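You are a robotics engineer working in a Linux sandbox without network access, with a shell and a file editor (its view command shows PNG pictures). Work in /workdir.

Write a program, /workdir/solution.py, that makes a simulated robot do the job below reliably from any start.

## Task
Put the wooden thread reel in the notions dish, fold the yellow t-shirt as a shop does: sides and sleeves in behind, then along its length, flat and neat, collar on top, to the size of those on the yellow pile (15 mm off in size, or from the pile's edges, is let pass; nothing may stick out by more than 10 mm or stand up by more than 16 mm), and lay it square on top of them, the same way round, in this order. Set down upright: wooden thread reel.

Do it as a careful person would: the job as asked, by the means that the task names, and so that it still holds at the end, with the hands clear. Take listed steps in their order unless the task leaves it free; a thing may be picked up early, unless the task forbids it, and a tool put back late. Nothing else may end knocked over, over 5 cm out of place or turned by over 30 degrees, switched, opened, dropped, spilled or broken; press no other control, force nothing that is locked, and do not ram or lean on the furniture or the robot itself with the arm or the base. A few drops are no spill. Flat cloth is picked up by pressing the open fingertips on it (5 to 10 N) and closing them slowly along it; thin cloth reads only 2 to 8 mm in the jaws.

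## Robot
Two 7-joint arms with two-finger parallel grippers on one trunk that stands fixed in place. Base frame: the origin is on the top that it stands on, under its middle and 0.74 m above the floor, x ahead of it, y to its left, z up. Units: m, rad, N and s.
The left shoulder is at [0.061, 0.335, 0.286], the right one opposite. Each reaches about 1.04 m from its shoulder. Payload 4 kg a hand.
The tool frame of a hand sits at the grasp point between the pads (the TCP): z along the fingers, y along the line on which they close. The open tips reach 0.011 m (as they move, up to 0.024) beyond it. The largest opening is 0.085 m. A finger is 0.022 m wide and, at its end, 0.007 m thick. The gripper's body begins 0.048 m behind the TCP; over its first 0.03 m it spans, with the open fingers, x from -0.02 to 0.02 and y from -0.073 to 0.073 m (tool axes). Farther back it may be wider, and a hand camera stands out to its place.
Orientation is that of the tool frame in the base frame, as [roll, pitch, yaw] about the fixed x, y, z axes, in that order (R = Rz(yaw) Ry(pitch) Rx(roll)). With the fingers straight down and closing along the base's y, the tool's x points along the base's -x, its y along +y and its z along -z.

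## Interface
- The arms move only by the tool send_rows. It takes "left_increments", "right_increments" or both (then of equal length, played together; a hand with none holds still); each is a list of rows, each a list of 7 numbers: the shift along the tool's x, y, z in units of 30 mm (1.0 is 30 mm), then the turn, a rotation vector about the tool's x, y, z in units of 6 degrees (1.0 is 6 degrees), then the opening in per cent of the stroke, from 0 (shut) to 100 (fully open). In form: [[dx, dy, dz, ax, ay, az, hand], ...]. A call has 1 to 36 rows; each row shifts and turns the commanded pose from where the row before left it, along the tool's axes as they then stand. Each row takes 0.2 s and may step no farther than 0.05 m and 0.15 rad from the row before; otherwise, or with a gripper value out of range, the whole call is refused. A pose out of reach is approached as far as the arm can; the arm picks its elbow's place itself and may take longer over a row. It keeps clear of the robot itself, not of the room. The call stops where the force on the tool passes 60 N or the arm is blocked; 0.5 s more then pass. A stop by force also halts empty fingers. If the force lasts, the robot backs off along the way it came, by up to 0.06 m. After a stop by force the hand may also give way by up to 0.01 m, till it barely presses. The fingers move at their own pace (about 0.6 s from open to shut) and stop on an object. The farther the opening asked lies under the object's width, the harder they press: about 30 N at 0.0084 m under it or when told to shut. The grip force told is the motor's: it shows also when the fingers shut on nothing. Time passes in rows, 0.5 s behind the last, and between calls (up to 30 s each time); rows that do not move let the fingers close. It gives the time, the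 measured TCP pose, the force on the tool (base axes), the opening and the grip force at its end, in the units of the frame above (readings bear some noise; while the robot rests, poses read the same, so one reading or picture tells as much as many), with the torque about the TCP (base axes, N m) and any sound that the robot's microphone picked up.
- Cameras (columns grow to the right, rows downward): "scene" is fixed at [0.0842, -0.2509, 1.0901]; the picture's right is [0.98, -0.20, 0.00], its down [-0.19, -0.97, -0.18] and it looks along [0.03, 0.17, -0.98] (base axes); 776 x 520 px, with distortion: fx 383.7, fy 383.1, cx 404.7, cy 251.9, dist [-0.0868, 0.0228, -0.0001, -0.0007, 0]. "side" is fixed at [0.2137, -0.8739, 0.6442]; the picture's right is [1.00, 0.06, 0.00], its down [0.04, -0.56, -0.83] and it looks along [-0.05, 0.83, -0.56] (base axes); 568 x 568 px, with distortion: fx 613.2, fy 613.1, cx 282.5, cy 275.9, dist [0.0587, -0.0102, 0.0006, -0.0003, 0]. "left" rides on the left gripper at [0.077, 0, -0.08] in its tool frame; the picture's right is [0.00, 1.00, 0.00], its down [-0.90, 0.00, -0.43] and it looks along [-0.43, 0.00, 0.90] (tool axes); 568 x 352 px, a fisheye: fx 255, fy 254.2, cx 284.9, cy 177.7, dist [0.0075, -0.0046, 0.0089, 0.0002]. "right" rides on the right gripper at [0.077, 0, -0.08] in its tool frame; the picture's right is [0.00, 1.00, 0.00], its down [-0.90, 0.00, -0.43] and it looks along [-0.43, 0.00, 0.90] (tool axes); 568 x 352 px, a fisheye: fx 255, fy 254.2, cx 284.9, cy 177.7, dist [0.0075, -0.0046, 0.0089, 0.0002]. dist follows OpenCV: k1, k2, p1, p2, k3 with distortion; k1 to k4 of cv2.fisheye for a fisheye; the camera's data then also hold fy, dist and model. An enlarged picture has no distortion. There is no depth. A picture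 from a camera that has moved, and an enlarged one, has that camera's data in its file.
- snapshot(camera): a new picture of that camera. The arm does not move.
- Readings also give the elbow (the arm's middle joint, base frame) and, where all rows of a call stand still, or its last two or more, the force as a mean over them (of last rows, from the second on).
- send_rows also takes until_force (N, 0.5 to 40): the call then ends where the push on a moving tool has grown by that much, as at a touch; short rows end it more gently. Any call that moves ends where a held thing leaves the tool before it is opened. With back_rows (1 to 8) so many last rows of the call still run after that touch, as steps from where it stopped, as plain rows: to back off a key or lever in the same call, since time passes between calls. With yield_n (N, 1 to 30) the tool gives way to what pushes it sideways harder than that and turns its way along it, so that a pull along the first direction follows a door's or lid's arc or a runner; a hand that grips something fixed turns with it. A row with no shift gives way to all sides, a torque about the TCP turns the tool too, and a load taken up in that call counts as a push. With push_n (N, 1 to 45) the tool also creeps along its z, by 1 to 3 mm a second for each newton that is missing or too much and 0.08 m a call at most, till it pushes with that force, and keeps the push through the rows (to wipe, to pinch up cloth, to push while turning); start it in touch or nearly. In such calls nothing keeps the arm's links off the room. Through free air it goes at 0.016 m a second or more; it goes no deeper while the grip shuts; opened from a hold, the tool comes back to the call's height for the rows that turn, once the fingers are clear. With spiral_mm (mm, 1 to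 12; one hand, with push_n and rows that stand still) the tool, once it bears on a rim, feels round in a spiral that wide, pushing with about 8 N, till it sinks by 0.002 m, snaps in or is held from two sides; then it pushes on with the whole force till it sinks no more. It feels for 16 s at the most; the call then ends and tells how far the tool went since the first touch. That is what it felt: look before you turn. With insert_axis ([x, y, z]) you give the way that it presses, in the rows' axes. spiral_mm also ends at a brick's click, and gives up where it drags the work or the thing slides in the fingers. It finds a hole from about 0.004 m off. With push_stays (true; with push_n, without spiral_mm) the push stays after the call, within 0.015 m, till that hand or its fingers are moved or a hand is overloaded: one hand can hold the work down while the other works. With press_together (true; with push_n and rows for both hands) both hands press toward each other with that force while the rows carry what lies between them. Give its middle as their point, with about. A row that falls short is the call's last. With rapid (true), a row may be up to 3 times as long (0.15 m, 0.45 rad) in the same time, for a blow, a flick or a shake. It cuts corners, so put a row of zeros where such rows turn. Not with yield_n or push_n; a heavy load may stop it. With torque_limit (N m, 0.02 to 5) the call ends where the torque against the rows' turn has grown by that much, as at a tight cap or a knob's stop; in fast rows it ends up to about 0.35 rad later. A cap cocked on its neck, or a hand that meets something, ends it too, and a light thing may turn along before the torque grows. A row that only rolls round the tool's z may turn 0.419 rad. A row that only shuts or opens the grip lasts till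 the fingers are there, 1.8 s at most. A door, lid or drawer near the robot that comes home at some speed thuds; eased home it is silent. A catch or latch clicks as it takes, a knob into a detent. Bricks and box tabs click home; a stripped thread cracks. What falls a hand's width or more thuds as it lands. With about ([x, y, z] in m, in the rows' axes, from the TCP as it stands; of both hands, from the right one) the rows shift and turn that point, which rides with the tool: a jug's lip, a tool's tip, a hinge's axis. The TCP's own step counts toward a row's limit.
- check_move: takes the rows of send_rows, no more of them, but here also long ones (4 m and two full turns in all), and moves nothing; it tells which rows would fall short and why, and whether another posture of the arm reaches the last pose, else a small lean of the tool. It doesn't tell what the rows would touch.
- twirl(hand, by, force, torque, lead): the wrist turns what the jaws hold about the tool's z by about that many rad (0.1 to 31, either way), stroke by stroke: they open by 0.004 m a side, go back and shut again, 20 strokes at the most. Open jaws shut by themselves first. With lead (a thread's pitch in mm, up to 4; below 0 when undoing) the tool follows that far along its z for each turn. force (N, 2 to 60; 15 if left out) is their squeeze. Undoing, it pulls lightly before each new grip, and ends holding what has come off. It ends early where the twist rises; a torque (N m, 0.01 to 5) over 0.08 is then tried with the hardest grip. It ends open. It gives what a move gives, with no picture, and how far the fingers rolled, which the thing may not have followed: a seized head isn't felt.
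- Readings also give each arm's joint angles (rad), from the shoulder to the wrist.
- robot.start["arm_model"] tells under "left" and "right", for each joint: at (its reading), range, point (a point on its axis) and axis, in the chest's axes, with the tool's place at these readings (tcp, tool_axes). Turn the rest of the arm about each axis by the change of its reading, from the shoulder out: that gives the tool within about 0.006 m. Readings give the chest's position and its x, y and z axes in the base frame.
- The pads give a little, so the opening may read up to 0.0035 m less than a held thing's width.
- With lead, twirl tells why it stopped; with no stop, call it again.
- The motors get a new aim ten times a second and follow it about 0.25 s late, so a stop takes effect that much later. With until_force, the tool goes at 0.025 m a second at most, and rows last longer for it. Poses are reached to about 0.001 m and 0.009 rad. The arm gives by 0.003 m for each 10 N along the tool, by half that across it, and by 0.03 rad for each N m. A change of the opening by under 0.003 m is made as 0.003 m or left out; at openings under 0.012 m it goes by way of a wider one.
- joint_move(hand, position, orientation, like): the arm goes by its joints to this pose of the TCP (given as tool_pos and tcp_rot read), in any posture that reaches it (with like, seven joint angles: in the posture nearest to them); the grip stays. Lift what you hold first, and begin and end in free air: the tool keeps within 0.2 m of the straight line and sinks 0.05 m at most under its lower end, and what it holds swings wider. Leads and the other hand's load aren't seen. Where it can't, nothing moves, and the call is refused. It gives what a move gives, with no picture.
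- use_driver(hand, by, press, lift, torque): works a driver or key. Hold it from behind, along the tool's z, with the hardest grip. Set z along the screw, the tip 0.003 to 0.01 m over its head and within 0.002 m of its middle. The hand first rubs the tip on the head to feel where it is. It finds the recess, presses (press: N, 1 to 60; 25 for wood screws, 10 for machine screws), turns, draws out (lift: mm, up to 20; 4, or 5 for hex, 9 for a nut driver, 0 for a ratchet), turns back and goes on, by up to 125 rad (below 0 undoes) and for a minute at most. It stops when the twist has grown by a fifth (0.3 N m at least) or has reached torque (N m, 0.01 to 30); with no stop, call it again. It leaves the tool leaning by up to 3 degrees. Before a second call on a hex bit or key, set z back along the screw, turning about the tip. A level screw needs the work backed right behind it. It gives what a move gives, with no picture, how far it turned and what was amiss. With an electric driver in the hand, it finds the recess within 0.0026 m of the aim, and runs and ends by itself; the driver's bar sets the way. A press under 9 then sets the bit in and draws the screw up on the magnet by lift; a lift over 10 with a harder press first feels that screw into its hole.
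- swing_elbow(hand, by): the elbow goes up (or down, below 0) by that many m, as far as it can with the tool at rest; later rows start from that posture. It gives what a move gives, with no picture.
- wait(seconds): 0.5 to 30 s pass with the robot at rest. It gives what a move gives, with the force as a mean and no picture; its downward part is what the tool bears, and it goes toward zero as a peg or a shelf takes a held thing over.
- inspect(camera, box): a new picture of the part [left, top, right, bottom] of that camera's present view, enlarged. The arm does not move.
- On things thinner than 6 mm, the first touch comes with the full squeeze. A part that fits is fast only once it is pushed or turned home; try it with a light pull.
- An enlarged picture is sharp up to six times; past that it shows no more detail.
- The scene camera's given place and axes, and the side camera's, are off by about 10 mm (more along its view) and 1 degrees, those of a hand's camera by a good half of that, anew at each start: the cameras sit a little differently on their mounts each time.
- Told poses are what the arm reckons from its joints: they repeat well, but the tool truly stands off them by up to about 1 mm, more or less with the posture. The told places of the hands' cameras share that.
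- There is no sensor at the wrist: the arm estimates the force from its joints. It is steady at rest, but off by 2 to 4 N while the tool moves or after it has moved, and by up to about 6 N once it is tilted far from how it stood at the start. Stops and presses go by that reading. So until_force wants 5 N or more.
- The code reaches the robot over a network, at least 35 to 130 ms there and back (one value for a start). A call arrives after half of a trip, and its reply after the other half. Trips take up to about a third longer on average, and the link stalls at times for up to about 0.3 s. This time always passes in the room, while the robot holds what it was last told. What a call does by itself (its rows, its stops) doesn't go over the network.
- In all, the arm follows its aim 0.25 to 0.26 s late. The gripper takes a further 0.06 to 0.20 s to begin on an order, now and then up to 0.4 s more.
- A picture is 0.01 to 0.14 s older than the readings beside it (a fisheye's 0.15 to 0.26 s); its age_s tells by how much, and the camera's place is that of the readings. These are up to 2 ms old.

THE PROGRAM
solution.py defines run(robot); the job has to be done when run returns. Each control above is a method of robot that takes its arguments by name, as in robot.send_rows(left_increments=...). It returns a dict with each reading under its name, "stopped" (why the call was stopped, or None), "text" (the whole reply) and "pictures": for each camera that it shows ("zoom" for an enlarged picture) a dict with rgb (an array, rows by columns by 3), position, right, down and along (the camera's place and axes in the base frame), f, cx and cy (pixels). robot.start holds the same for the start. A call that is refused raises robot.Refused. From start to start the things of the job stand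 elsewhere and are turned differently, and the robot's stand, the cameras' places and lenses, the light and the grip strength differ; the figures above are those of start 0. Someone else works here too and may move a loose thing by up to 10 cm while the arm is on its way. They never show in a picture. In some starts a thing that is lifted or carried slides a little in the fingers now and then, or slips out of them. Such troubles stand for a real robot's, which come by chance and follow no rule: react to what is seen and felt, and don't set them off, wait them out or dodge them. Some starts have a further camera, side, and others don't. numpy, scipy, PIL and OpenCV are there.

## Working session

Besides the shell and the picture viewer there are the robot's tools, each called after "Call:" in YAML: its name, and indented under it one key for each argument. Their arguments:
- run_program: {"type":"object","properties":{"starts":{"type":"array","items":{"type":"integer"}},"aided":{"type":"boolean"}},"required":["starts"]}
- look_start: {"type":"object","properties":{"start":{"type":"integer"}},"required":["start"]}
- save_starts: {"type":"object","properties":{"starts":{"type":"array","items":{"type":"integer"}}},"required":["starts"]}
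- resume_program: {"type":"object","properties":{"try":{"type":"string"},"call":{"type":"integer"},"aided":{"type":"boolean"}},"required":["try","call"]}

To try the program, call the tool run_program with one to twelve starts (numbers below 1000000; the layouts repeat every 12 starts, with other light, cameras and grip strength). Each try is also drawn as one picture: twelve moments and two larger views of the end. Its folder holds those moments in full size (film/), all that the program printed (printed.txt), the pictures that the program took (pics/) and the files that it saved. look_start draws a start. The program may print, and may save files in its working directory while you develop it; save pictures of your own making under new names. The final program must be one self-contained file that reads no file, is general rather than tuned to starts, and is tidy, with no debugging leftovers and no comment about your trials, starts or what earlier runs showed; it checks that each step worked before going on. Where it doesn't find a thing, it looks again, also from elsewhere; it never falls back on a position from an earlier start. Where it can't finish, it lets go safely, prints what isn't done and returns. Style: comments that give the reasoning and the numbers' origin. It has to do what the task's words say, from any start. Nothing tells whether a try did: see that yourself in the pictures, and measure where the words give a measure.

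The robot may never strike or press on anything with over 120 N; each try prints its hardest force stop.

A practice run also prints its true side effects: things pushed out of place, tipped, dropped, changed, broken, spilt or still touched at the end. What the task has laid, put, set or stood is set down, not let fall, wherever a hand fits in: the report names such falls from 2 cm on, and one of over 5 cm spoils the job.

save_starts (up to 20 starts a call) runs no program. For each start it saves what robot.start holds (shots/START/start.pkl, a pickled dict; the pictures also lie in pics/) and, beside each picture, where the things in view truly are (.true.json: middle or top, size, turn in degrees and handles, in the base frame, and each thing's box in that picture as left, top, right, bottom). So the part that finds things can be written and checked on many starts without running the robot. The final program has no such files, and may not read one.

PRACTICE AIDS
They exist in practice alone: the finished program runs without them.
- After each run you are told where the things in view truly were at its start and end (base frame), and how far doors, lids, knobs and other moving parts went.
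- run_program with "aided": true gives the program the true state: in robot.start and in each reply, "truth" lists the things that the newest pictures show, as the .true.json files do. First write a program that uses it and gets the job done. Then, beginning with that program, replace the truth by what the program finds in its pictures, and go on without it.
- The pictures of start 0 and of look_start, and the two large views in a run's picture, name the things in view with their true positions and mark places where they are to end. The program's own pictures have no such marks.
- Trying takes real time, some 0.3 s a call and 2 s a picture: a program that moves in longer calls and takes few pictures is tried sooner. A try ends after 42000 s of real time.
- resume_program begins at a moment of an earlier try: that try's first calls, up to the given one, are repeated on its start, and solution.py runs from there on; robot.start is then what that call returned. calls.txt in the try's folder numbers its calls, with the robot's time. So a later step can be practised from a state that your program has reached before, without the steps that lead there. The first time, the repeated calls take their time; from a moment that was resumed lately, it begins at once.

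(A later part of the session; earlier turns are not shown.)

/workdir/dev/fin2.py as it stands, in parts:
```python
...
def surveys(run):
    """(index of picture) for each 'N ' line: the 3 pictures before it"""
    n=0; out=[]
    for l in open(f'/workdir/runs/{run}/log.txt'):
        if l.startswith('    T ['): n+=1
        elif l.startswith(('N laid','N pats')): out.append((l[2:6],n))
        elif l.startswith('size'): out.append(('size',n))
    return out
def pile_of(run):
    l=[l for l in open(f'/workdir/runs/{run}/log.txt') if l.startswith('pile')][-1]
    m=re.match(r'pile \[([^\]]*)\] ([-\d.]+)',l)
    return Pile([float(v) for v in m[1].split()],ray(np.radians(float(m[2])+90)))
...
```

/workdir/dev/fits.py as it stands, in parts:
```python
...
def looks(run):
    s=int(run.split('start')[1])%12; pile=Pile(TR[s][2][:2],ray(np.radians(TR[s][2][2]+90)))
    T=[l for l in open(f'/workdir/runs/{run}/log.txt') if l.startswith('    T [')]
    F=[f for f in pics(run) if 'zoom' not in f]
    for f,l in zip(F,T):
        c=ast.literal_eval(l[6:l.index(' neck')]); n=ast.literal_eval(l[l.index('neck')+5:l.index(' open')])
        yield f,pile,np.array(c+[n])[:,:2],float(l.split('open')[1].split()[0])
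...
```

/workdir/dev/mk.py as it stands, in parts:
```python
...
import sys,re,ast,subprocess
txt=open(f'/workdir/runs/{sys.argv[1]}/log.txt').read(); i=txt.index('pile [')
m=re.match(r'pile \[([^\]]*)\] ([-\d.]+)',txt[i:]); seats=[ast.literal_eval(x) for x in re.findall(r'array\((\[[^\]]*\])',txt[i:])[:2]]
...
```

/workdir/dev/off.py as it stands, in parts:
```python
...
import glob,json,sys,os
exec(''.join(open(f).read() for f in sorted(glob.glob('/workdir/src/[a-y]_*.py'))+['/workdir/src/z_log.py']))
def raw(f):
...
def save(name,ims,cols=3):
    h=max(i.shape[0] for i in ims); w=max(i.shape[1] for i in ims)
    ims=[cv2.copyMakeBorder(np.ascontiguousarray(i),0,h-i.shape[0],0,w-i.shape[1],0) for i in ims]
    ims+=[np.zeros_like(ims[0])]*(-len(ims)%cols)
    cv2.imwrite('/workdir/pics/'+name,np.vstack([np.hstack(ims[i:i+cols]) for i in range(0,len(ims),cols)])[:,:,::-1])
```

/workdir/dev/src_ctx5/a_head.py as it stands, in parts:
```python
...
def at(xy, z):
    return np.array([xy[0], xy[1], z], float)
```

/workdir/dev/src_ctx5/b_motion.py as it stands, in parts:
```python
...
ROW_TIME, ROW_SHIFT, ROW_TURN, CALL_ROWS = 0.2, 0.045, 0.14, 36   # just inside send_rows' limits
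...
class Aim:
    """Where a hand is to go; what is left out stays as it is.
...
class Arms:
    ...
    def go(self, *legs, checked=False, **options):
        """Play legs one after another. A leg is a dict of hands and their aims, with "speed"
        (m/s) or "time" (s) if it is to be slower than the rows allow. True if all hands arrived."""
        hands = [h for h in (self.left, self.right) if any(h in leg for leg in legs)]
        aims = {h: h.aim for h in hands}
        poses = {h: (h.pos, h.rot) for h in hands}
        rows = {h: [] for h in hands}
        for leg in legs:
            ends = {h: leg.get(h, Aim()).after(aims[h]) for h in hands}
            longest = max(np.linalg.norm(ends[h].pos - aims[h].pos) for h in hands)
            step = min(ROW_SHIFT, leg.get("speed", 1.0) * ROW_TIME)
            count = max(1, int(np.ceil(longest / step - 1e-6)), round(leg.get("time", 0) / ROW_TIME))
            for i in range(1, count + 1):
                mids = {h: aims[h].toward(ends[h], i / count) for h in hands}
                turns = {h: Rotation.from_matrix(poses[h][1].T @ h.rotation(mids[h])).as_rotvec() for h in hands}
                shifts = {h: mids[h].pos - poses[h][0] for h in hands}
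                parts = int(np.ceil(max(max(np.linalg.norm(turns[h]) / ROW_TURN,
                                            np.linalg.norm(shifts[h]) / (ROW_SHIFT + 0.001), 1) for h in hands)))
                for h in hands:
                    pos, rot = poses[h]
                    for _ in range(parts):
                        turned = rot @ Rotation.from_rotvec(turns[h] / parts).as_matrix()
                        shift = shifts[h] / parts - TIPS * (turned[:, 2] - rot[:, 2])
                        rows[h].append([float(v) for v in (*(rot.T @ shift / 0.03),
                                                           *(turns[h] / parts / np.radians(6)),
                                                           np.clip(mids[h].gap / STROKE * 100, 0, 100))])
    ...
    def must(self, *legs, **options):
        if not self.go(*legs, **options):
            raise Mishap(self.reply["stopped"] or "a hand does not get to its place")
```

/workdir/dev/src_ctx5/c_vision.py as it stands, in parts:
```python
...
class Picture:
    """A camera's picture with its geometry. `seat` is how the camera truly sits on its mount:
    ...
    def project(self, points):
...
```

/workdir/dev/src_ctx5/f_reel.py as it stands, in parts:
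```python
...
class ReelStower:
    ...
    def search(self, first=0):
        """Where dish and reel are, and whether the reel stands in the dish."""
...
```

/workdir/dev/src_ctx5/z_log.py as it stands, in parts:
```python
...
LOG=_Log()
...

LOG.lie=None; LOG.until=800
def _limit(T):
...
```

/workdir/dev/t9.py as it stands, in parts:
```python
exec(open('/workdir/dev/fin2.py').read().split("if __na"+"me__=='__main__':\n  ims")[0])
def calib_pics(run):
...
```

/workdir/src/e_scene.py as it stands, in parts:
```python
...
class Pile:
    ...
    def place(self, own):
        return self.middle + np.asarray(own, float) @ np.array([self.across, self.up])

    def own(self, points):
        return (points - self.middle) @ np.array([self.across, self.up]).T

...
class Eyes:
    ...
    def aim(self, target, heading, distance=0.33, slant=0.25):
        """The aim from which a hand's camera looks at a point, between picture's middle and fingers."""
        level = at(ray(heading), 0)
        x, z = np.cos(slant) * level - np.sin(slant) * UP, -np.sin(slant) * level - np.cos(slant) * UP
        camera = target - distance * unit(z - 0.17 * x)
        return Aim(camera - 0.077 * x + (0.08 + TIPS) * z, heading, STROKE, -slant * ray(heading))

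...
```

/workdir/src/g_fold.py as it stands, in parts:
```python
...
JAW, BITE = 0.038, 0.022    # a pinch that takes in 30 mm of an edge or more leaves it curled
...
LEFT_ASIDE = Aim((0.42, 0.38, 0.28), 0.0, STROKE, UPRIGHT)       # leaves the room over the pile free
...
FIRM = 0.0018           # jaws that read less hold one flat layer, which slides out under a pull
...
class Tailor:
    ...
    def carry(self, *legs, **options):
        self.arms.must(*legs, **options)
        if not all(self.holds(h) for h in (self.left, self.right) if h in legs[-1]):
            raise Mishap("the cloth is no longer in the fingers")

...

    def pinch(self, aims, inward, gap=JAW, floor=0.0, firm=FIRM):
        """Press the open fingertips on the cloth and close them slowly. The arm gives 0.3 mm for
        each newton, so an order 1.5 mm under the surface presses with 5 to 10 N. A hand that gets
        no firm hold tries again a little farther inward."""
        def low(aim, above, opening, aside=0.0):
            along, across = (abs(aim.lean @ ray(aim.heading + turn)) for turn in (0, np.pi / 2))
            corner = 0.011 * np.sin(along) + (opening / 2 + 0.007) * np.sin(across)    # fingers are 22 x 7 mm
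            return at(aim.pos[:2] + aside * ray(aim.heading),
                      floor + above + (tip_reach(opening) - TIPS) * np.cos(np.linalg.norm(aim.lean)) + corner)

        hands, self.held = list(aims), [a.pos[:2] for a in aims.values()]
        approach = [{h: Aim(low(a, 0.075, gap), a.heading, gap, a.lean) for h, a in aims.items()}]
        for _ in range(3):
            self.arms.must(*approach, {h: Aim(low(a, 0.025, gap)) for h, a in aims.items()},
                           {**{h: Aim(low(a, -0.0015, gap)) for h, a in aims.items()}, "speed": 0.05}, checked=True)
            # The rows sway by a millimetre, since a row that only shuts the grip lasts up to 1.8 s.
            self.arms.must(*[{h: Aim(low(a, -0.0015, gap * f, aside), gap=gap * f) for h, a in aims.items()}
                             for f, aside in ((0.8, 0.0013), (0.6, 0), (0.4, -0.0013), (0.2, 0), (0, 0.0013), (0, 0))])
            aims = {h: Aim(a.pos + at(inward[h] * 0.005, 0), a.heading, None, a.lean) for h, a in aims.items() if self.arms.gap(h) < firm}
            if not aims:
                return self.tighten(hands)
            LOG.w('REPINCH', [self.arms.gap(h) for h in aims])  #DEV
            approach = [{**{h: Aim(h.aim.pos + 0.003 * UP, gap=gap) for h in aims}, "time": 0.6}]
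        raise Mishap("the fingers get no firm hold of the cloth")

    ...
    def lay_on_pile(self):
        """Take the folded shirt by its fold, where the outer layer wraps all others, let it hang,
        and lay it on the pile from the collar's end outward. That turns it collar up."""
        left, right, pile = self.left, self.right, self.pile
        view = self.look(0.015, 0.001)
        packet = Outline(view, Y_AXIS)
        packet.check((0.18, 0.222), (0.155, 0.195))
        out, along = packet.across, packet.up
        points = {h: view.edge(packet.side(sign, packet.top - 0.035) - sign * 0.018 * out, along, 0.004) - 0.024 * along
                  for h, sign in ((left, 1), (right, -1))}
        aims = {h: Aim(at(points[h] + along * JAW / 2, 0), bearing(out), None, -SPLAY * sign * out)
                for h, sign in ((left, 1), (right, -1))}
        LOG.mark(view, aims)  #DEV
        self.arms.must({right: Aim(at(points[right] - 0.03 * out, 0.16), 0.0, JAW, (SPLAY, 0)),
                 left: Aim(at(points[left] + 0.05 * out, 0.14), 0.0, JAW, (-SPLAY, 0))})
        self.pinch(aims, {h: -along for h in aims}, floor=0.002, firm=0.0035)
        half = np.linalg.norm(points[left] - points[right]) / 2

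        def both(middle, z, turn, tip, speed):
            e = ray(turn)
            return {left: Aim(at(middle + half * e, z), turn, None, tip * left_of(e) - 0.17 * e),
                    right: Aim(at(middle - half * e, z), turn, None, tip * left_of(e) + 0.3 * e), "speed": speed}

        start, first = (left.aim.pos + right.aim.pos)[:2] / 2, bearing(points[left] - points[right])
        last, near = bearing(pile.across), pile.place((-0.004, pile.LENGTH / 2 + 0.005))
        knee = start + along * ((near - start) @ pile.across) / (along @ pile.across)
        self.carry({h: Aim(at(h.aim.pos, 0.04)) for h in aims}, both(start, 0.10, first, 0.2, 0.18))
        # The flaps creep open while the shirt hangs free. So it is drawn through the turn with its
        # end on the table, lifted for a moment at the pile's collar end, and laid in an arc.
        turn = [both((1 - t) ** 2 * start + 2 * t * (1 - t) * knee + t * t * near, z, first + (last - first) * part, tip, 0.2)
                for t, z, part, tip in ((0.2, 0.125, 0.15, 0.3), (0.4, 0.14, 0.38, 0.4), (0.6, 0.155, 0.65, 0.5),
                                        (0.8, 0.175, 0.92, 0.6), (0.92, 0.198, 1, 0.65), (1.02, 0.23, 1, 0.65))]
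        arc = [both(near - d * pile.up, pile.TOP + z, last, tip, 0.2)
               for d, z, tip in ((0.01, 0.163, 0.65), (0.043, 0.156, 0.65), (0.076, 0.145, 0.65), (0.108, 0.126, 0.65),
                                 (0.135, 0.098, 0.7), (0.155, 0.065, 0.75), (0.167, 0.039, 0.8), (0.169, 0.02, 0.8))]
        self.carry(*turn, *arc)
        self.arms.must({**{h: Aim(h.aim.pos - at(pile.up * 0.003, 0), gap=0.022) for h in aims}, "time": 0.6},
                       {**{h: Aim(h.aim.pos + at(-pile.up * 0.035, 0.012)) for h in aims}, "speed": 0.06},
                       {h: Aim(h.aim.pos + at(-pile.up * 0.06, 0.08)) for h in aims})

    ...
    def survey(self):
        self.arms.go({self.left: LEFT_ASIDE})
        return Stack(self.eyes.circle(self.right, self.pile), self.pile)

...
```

```bash
cd /workdir; cat > dev/xfer.py <<'E'
# xfer.py glob... : gaps in the transfer against the shape on the pile
import sys,glob,re,ast,numpy as np
for pat in sys.argv[1:]:
  for f in sorted(glob.glob(f'/workdir/runs/{pat}/log.txt')):
    L=open(f).read().split('\n')
    for i,l in enumerate(L):
        if l.startswith('N laid'):
            j=i
            while j>0 and not re.search(r'go (2[89]|3\d) rows',L[j]): j-=1
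            g=lambda k:[float(re.search(r'gap ([\d.]+)',L[k+d])[1]) for d in (1,2)]
            try: gaps=g(j); pre=g(j-3)
            except Exception: continue
            tight=[x for x in L[j-14:j] if x.startswith(('TIGHT','REPINCH'))]
            size=[x for x in L[:j] if x.startswith('size')][-1]
            w=[float(v) for v in re.search(r'\[([^\]]*)\]',size)[1].split()]
            m=re.match(r'N  true (\[\[.*?\]\]) ([\d.]+) (\[\[.*\]\])',L[i+1]); own=np.array(ast.literal_eval(m[1])); c=np.array(ast.literal_eval(m[3]))
            n=own[4]
            print(f.split('/')[-2],'gap',pre,gaps,'len',size.split()[1],'w',w[0],w[-1],'| neck',n.tolist(),'sh',(c[:2,0]-n[0]).tolist(),'W',c[0,0]-c[1,0],'fold',c[2:,1].tolist(),'hem',(own[:2]-[0,n[1]]).tolist(),'slv',(own[2:4]-n).tolist(),len(tight))
E
python3 dev/xfer.py '03*'
```

```text
Traceback (most recent call last):
  File "/workdir/dev/xfer.py", line 14, in <module>
    size=[x for x in L[:j] if x.startswith('size')][-1]
         ~~~~~~~~~~~~~~~~~~~~~~~~~~~~~~~~~~~~~~~~~~^^^^
IndexError: list index out of range
```

```bash
cd /workdir; python3 - <<'E'
s=open('dev/xfer.py').read()
s=s.replace("size=[x for x in L[:j] if x.startswith('size')][-1]","size=([x for x in L[:j] if x.startswith('size')] or ['size 0 [0 0]'])[-1]")
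open('dev/xfer.py','w').write(s)
E
python3 dev/xfer.py '03*'; grep -l 'N  true' runs/*/log.txt | tr '\n' ' '
```

```text
runs/033_start25/log.txt runs/033_start26/log.txt runs/033_start29/log.txt runs/033_start31/log.txt runs/033_start32/log.txt runs/033_start33/log.txt runs/033_start34/log.txt runs/033_start35/log.txt runs/036_start26/log.txt runs/037_start26/log.txt runs/038_start26/log.txt Traceback (most recent call last):
  File "/workdir/dev/xfer.py", line 16, in <module>
    m=re.match(r'N  true (\[\[.*?\]\]) ([\d.]+) (\[\[.*\]\])',L[i+1]); own=np.array(ast.literal_eval(m[1])); c=np.array(ast.literal_eval(m[3]))
                                                                                                     ~^^^
TypeError: 'NoneType' object is not subscriptable
```

```bash
cd /workdir; grep -h -A1 '^N laid' runs/033_start25/log.txt | cut -c1-300; python3 - <<'E'
s=open('/workdir/dev/xfer.py').read()
s=s.replace("""m=re.match(r'N  true (\\[\\[.*?\\]\\]) ([\\d.]+) (\\[\\[.*\\]\\])',L[i+1]); own""","""m=re.match(r'N  true (\\[\\[.*?\\]\\]) ([\\d.]+) (\\[\\[.*\\]\\])',L[i+1])
            if not m: continue
            own""")
open('/workdir/dev/xfer.py','w').write(s)
E
python3 dev/xfer.py '03*'
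```

```text
N laid over [ 1. -1.  4.  4.] print [-16. -47.] med/top 0.0692 0.0817 10492 peaks [[0.06, -0.071], [0.06, -0.036], [0.04, -0.078], [-0.06, -0.012]]
N  true [[-51, 58], [77, 33], [-14, 3], [33, 37], [-3, 100]] 0.079 [[-87, 83], [-78, -98], [74, -104], [88, 84]]
033_start25 gap [4.1, 6.5] [3.7, 4.1] len 0.195 w 0.179 0.166 | neck [-3, 100] sh [-84, -75] W -9 fold [-104, 84] hem [[-51, -42], [77, -67]] slv [[-11, -97], [36, -63]] 1
033_start26 gap [6.1, 4.2] [4.2, 3.4] len 0.194 w 0.186 0.165 | neck [5, 89] sh [102, -97] W 199 fold [-90, -100] hem [[-75, -6], [54, -16]] slv [[-14, -50], [24, -50]] 1
033_start29 gap [4.1, 4.9] [3.2, 4.1] len 0.202 w 0.172 0.171 | neck [-8, 102] sh [-75, -65] W -10 fold [-90, 90] hem [[-39, -47], [71, -52]] slv [[30, -72], [50, -73]] 2
033_start31 gap [3.9, 4.8] [3.9, 3.9] len 0.194 w 0.179 0.17 | neck [-1, 93] sh [95, -93] W 188 fold [-97, -93] hem [[-66, -21], [76, -38]] slv [[-7, -82], [26, -57]] 1
033_start33 gap [3.5, 2.0] [3.3, 2.0] len 0.199 w 0.174 0.17 | neck [25, 101] sh [-143, -105] W -38 fold [-91, 75] hem [[-89, -19], [61, -34]] slv [[-27, -49], [-108, -13]] 1
036_start26 gap [4.9, 6.1] [4.6, 5.7] len 0.193 w 0.187 0.177 | neck [-4, 84] sh [93, -83] W 176 fold [-97, -101] hem [[-45, -25], [37, -45]] slv [[-11, -90], [47, -78]] 1
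038_start26 gap [2.7, 3.0] [2.3, 2.7] len 0.191 w 0.184 0.176 | neck [-10, 105] sh [120, -91] W 211 fold [-72, -73] hem [[-70, -16], [94, -39]] slv [[28, -26], [43, -49]] 1
```

```bash
cd /workdir
grep -n -E '33[5-9]\.|34[0-9]\.' runs/038_start26/calls.txt; sed -n 112,124p runs/038_start26/log.txt | cut -c1-160
python3 - <<'E'
def sub(f,a,b,n=1):
    s=open(f).read(); assert s.count(a)>=1,(f,a); open(f,'w').write(s.replace(a,b) if n==0 else s.replace(a,b,n))
sub('src/b_motion.py','''        rows = {h: [] for h in hands}
''','''        rows = {h: [] for h in hands}
        shift_limit, turn_limit = np.array([ROW_SHIFT, ROW_TURN]) * (3 if options.get("rapid") else 1)
''')
sub('src/b_motion.py','step = min(ROW_SHIFT, leg','step = min(shift_limit, leg')
sub('src/b_motion.py','np.linalg.norm(turns[h]) / ROW_TURN,','np.linalg.norm(turns[h]) / turn_limit,')
sub('src/b_motion.py','(ROW_SHIFT + 0.001), 1)','(shift_limit + 0.001), 1)')
sub('src/g_fold.py','''def pinch(self, aims, inward, gap=JAW, floor=0.0, firm=FIRM):''','''def pinch(self, aims, inward, gap=JAW, floor=0.0, firm=FIRM, scoop=0.0):''')
sub('src/g_fold.py','''            self.arms.must(*[{h: Aim(low(a, -0.0015, gap * f, aside), gap=gap * f) for h, a in aims.items()}
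''','''            self.arms.must(*[{h: Aim(low(a, -0.0015, gap * f, aside) + at(inward[h] * scoop * (1 - f), 0), gap=gap * f) for h, a in aims.items()}
''')
sub('src/g_fold.py','along, 0.004) - 0.024 * along','along, 0.004) - P["bite"] * along')
sub('src/g_fold.py','floor=0.002, firm=0.0035)','floor=P["floor"], firm=0.0035, scoop=P["scoop"])')
sub('src/g_fold.py','''        self.carry(*turn, *arc)
        self.arms.must({**{h: Aim(h.aim.pos - at(pile.up * 0.003, 0), gap=0.022)''','''        self.carry(*turn, *arc, **P["opt"])
        self.arms.must({**{h: Aim(h.aim.pos - at(pile.up * 0.004, 0), gap=0.022)''')
sub('src/g_fold.py','part, tip, 0.2)','part, tip, P["speed"])')
sub('src/g_fold.py','last, tip, 0.2)','last, tip, P["speed"])')
sub('src/z_log.py','LOG.lie=None;','P=dict(bite=0.024,floor=0.002,scoop=0.0,opt={},speed=0.2)\nLOG.lie=None;')
s=open('dev/mk.py').read()
s=s.replace("i=txt.index('pile [')","i=txt.rindex('\\npile [')+1")
open('dev/mk.py','w').write(s)
E
cat > dev/xv.sh <<'E'
#!/bin/bash
# xv.sh RUN 'dict(...)' : transfer variant
cd /workdir; python3 dev/mk.py $1 "P.update($2); LOG.w('VARIANT',P)
T.lay_on_pile()
A.go({L:LEFT_ASIDE}); LOG.survey(T,'laid')"
E
chmod +x dev/xv.sh; dev/xv.sh 038_start26 'dict(opt=dict(rapid=True),speed=0.5)'; tail -12 dev/ex.py
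```

```text
160:160 336.9 s send_rows
161:161 339.9 s joint_move
162:162 341.1 s wait
163:163 341.1 s snapshot
164:164 344.6 s send_rows
165:165 344.7 s check_move
166:166 346.6 s send_rows
167:167 348.4 s send_rows
168:168 349.8 s send_rows
    T [[0.263, -0.209, 0.01], [0.332, -0.209, 0.008], [0.264, -0.133, 0.01], [0.344, -0.14, 0.005]] neck [0.289, -0.207, 0.002] open 0.28 top 0.034 [[0.218, -0.
pile [0.21742661 0.11725217] -254.97166587086946 dict_values([array([ 0.00220477, -0.00063003, -0.00254789,  0.00866602, -0.00020271,
        0.00304623]), array([-0.00377657,  0.00483112, -0.00379774, -0.00989448,  0.00184271,
       -0.00444928])])
[334.3 r427] go 21 rows {} arrived=True 
    R [0.32, -0.1, 0.324] F[-0.6, -0.9, 0.7] gap 85.1 gf 0.0 q[-0.07, 0.18, -0.93, 1.69, 0.15, 1.35, -0.88]
[336.9 r429] go 6 rows {} arrived=True 
    L [0.42, 0.199, 0.284] F[-0.8, -2.5, 0.4] gap 85.1 gf 0.0 q[0.26, 0.21, -0.11, 1.7, 0.02, 1.23, -0.37]
    R [0.302, -0.31, 0.363] F[-1.3, 0.2, 0.0] gap 85.1 gf 0.1 q[-0.48, -0.18, -0.44, 1.82, -0.08, 1.48, 0.06]
[339.9 r431] jump 
    R [0.3, -0.31, 0.364] F[1.2, -0.5, 0.8] gap 85.1 gf 0.1 q[0.06, -0.18, -0.01, 1.83, -0.0, 1.48, -0.07]
    T [[0.263, -0.209, 0.01], [0.332, -0.209, 0.008], [0.264, -0.133, 0.01], [0.344, -0.14, 0.005]] neck [0.289, -0.207, 0.002] open 0.28 top 0.034 [[0.218, -0.
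size 0.191 [0.184 0.184 0.183 0.182 0.182 0.181 0.179 0.177 0.175 0.176] 0.0 92
built

def run(robot):
    J=Job(robot); T=J.tailor; A=J.arms; L,R=A.left,A.right; LOG.until=1e9
    J.eyes.seats={L:np.array([0.00220477, -0.00063003, -0.00254789, 0.00866602, -0.00020271, 0.00304623]),R:np.array([-0.00377657, 0.00483112, -0.00379774, -0.00989448, 0.00184271, -0.00444928])}
    T.pile=Pile([0.21742661, 0.11725217],ray(np.radians(-254.97166587086946+90)))
    LOG.w('pile',T.pile.middle,np.degrees(bearing(T.pile.up))-90,J.eyes.seats.values())
    P.update(dict(opt=dict(rapid=True),speed=0.5)); LOG.w('VARIANT',P)
    T.lay_on_pile()
    A.go({L:LEFT_ASIDE}); LOG.survey(T,'laid')
    LOG.w('STEP END')
```

Call:
resume_program:
  try: "038_start26"
  call: 161
  aided: true

```text
start 26: the program ran to its end; ended at 379 s after 22 calls; force stops 0; side effects: none; picture: runs/039_start26/film.png
truly, at the start (base frame, m): wooden thread reel middle [0.176, 0.341, 0.025], turned 52.0 degrees; notions dish top [0.313, 0.348, 0.004], turned 57.0 degrees; yellow t-shirt middle [0.193, -0.18, 0.029], its own corners (two of the hem, then the upper outer ends) [[0.248, -0.148, 0.002], [0.237, -0.214, 0.002], [0.212, -0.264, 0.004], [0.165, -0.157, 0.001]], the middle of its top edge [0.194, -0.242, 0.027], 21% lying open; folded yellow t-shirt middle [0.218, 0.117, 0.03], turned 105.0 degrees; folded yellow t-shirt middle [0.222, 0.121, 0.01], turned 102.0 degrees
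truly, at the end (base frame, m): wooden thread reel middle [0.31, 0.346, 0.029], turned 52.0 degrees; notions dish top [0.313, 0.347, 0.004], turned 57.0 degrees; yellow t-shirt middle [0.212, 0.118, 0.053], its own corners (two of the hem, then the upper outer ends) [[0.148, 0.033, 0.043], [0.117, 0.173, 0.041], [0.149, 0.111, 0.049], [0.161, 0.137, 0.061]], the middle of its top edge [0.12, 0.085, 0.036], 30% lying open; folded yellow t-shirt middle [0.218, 0.117, 0.03], turned 105.0 degrees; folded yellow t-shirt middle [0.222, 0.121, 0.01], turned 102.0 degrees; notions dish middle [0.313, 0.347, 0.014], turned 57.0 degrees; red thread drawer middle [0.195, 0.6, 0.262], slid to 0.0 (shut 0.0, open 0.129); red beads drawer middle [0.195, 0.6, 0.17], slid to 0.0 (shut 0.0, open 0.129); red buttons drawer middle [0.195, 0.6, 0.078], slid to 0.0 (shut 0.0, open 0.129); pink thread drawer middle [0.195, 0.715, 0.262], slid to 0.0 (shut 0.0, open 0.129); pink beads drawer middle [0.195, 0.715, 0.17], slid to 0.0 (shut 0.0, open 0.129)
truly, parts that move: red thread drawer slides from 0 (shut) to 129 (open) mm: 0 at the start, 0 to 0 on the way, 0 at the end; red beads drawer slides from 0 (shut) to 129 (open) mm: 0 at the start, 0 to 0 on the way, 0 at the end; red buttons drawer slides from 0 (shut) to 129 (open) mm: 0 at the start, 0 to 0 on the way, 0 at the end; pink thread drawer slides from 0 (shut) to 129 (open) mm: 0 at the start, 0 to 0 on the way, 0 at the end; pink beads drawer slides from 0 (shut) to 129 (open) mm: 0 at the start, 0 to 0 on the way, 0 at the end; red bobbins drawer slides from 0 (shut) to 129 (open) mm: 0 at the start, 0 to 0 on the way, 0 at the end; pink bobbins drawer slides from 0 (shut) to 129 (open) mm: 0 at the start, 0 to 0 on the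 way, 0 at the end
```

```bash
cd /workdir; python3 - <<'E'
s=open('/workdir/dev/xfer.py').read()
s=s.replace("""re.search(r'go (2[89]|3\\d) rows',L[j])""","""re.search(r'go (2[89]|3\\d) rows|rapid.: True} arr',L[j])""")
s=s.replace("len(tight))","len(tight),'top',m[2],'t',round(float(L[j][1:].split()[0])-float(L[j-3][1:].split()[0]),1))")
s=s.replace("            n=own[4]\n","            n=own[4]; c=np.array([c[np.argmax(c@d)] for d in ((1,1),(-1,1),(-1,-1),(1,-1))])\n")
open('/workdir/dev/xfer.py','w').write(s)
E
python3 dev/xfer.py '03*'; grep -E 'go .* rows|>>' runs/039_start26/log.txt | cut -c1-200
```

```text
033_start25 gap [4.1, 6.5] [3.7, 4.1] len 0.195 w 0.179 0.166 | neck [-3, 100] sh [91, -84] W 175 fold [-98, -104] hem [[-51, -42], [77, -67]] slv [[-11, -97], [36, -63]] 1 top 0.079 t 6.4
033_start26 gap [6.1, 4.2] [4.2, 3.4] len 0.194 w 0.186 0.165 | neck [5, 89] sh [102, -97] W 199 fold [-90, -100] hem [[-75, -6], [54, -16]] slv [[-14, -50], [24, -50]] 1 top 0.076 t 7.7
033_start29 gap [4.1, 4.9] [3.2, 4.1] len 0.202 w 0.172 0.171 | neck [-8, 102] sh [102, -75] W 177 fold [-96, -90] hem [[-39, -47], [71, -52]] slv [[30, -72], [50, -73]] 2 top 0.079 t 6.1
033_start31 gap [3.9, 4.8] [3.9, 3.9] len 0.194 w 0.179 0.17 | neck [-1, 93] sh [95, -93] W 188 fold [-97, -93] hem [[-66, -21], [76, -38]] slv [[-7, -82], [26, -57]] 1 top 0.083 t 8.3
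033_start33 gap [3.5, 2.0] [3.3, 2.0] len 0.199 w 0.174 0.17 | neck [25, 101] sh [81, -143] W 224 fold [-83, -91] hem [[-89, -19], [61, -34]] slv [[-27, -49], [-108, -13]] 1 top 0.08 t 6.5
036_start26 gap [4.9, 6.1] [4.6, 5.7] len 0.193 w 0.187 0.177 | neck [-4, 84] sh [93, -83] W 176 fold [-97, -101] hem [[-45, -25], [37, -45]] slv [[-11, -90], [47, -78]] 1 top 0.082 t 7.0
038_start26 gap [2.7, 3.0] [2.3, 2.7] len 0.191 w 0.184 0.176 | neck [-10, 105] sh [120, -91] W 211 fold [-72, -73] hem [[-70, -16], [94, -39]] slv [[28, -26], [43, -49]] 1 top 0.078 t 6.9
039_start26 gap [3.4, 3.0] [3.0, 3.0] len 0.19 w 0.184 0.174 | neck [-6, 102] sh [113, -90] W 203 fold [-74, -79] hem [[-63, -13], [80, -19]] slv [[18, -34], [40, -53]] 1 top 0.079 t 6.5
[340.9 r318] go 2 rows {} arrived=True 
[345.6 r322] go 8 rows {} arrived=True 
[347.6 r331] go 7 rows {} arrived=True 
[349.4 r355] go 6 rows {} arrived=True 
[350.8 r378] go 4 rows {} arrived=True 
[351.9 r406] go 3 rows {} arrived=True 
[358.4 r546] go 17 rows {'rapid': True} arrived=True 
[360.7 r567] go 8 rows {} arrived=True 
[364.8 r570] go 18 rows {} arrived=True 
[365.6 r571] go 1 rows {} arrived=True 
[370.1 r574] go 20 rows {} arrived=True 
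[373.9 r578] go 10 rows {} arrived=True 
[377.5 r581] go 9 rows {} arrived=True 
```

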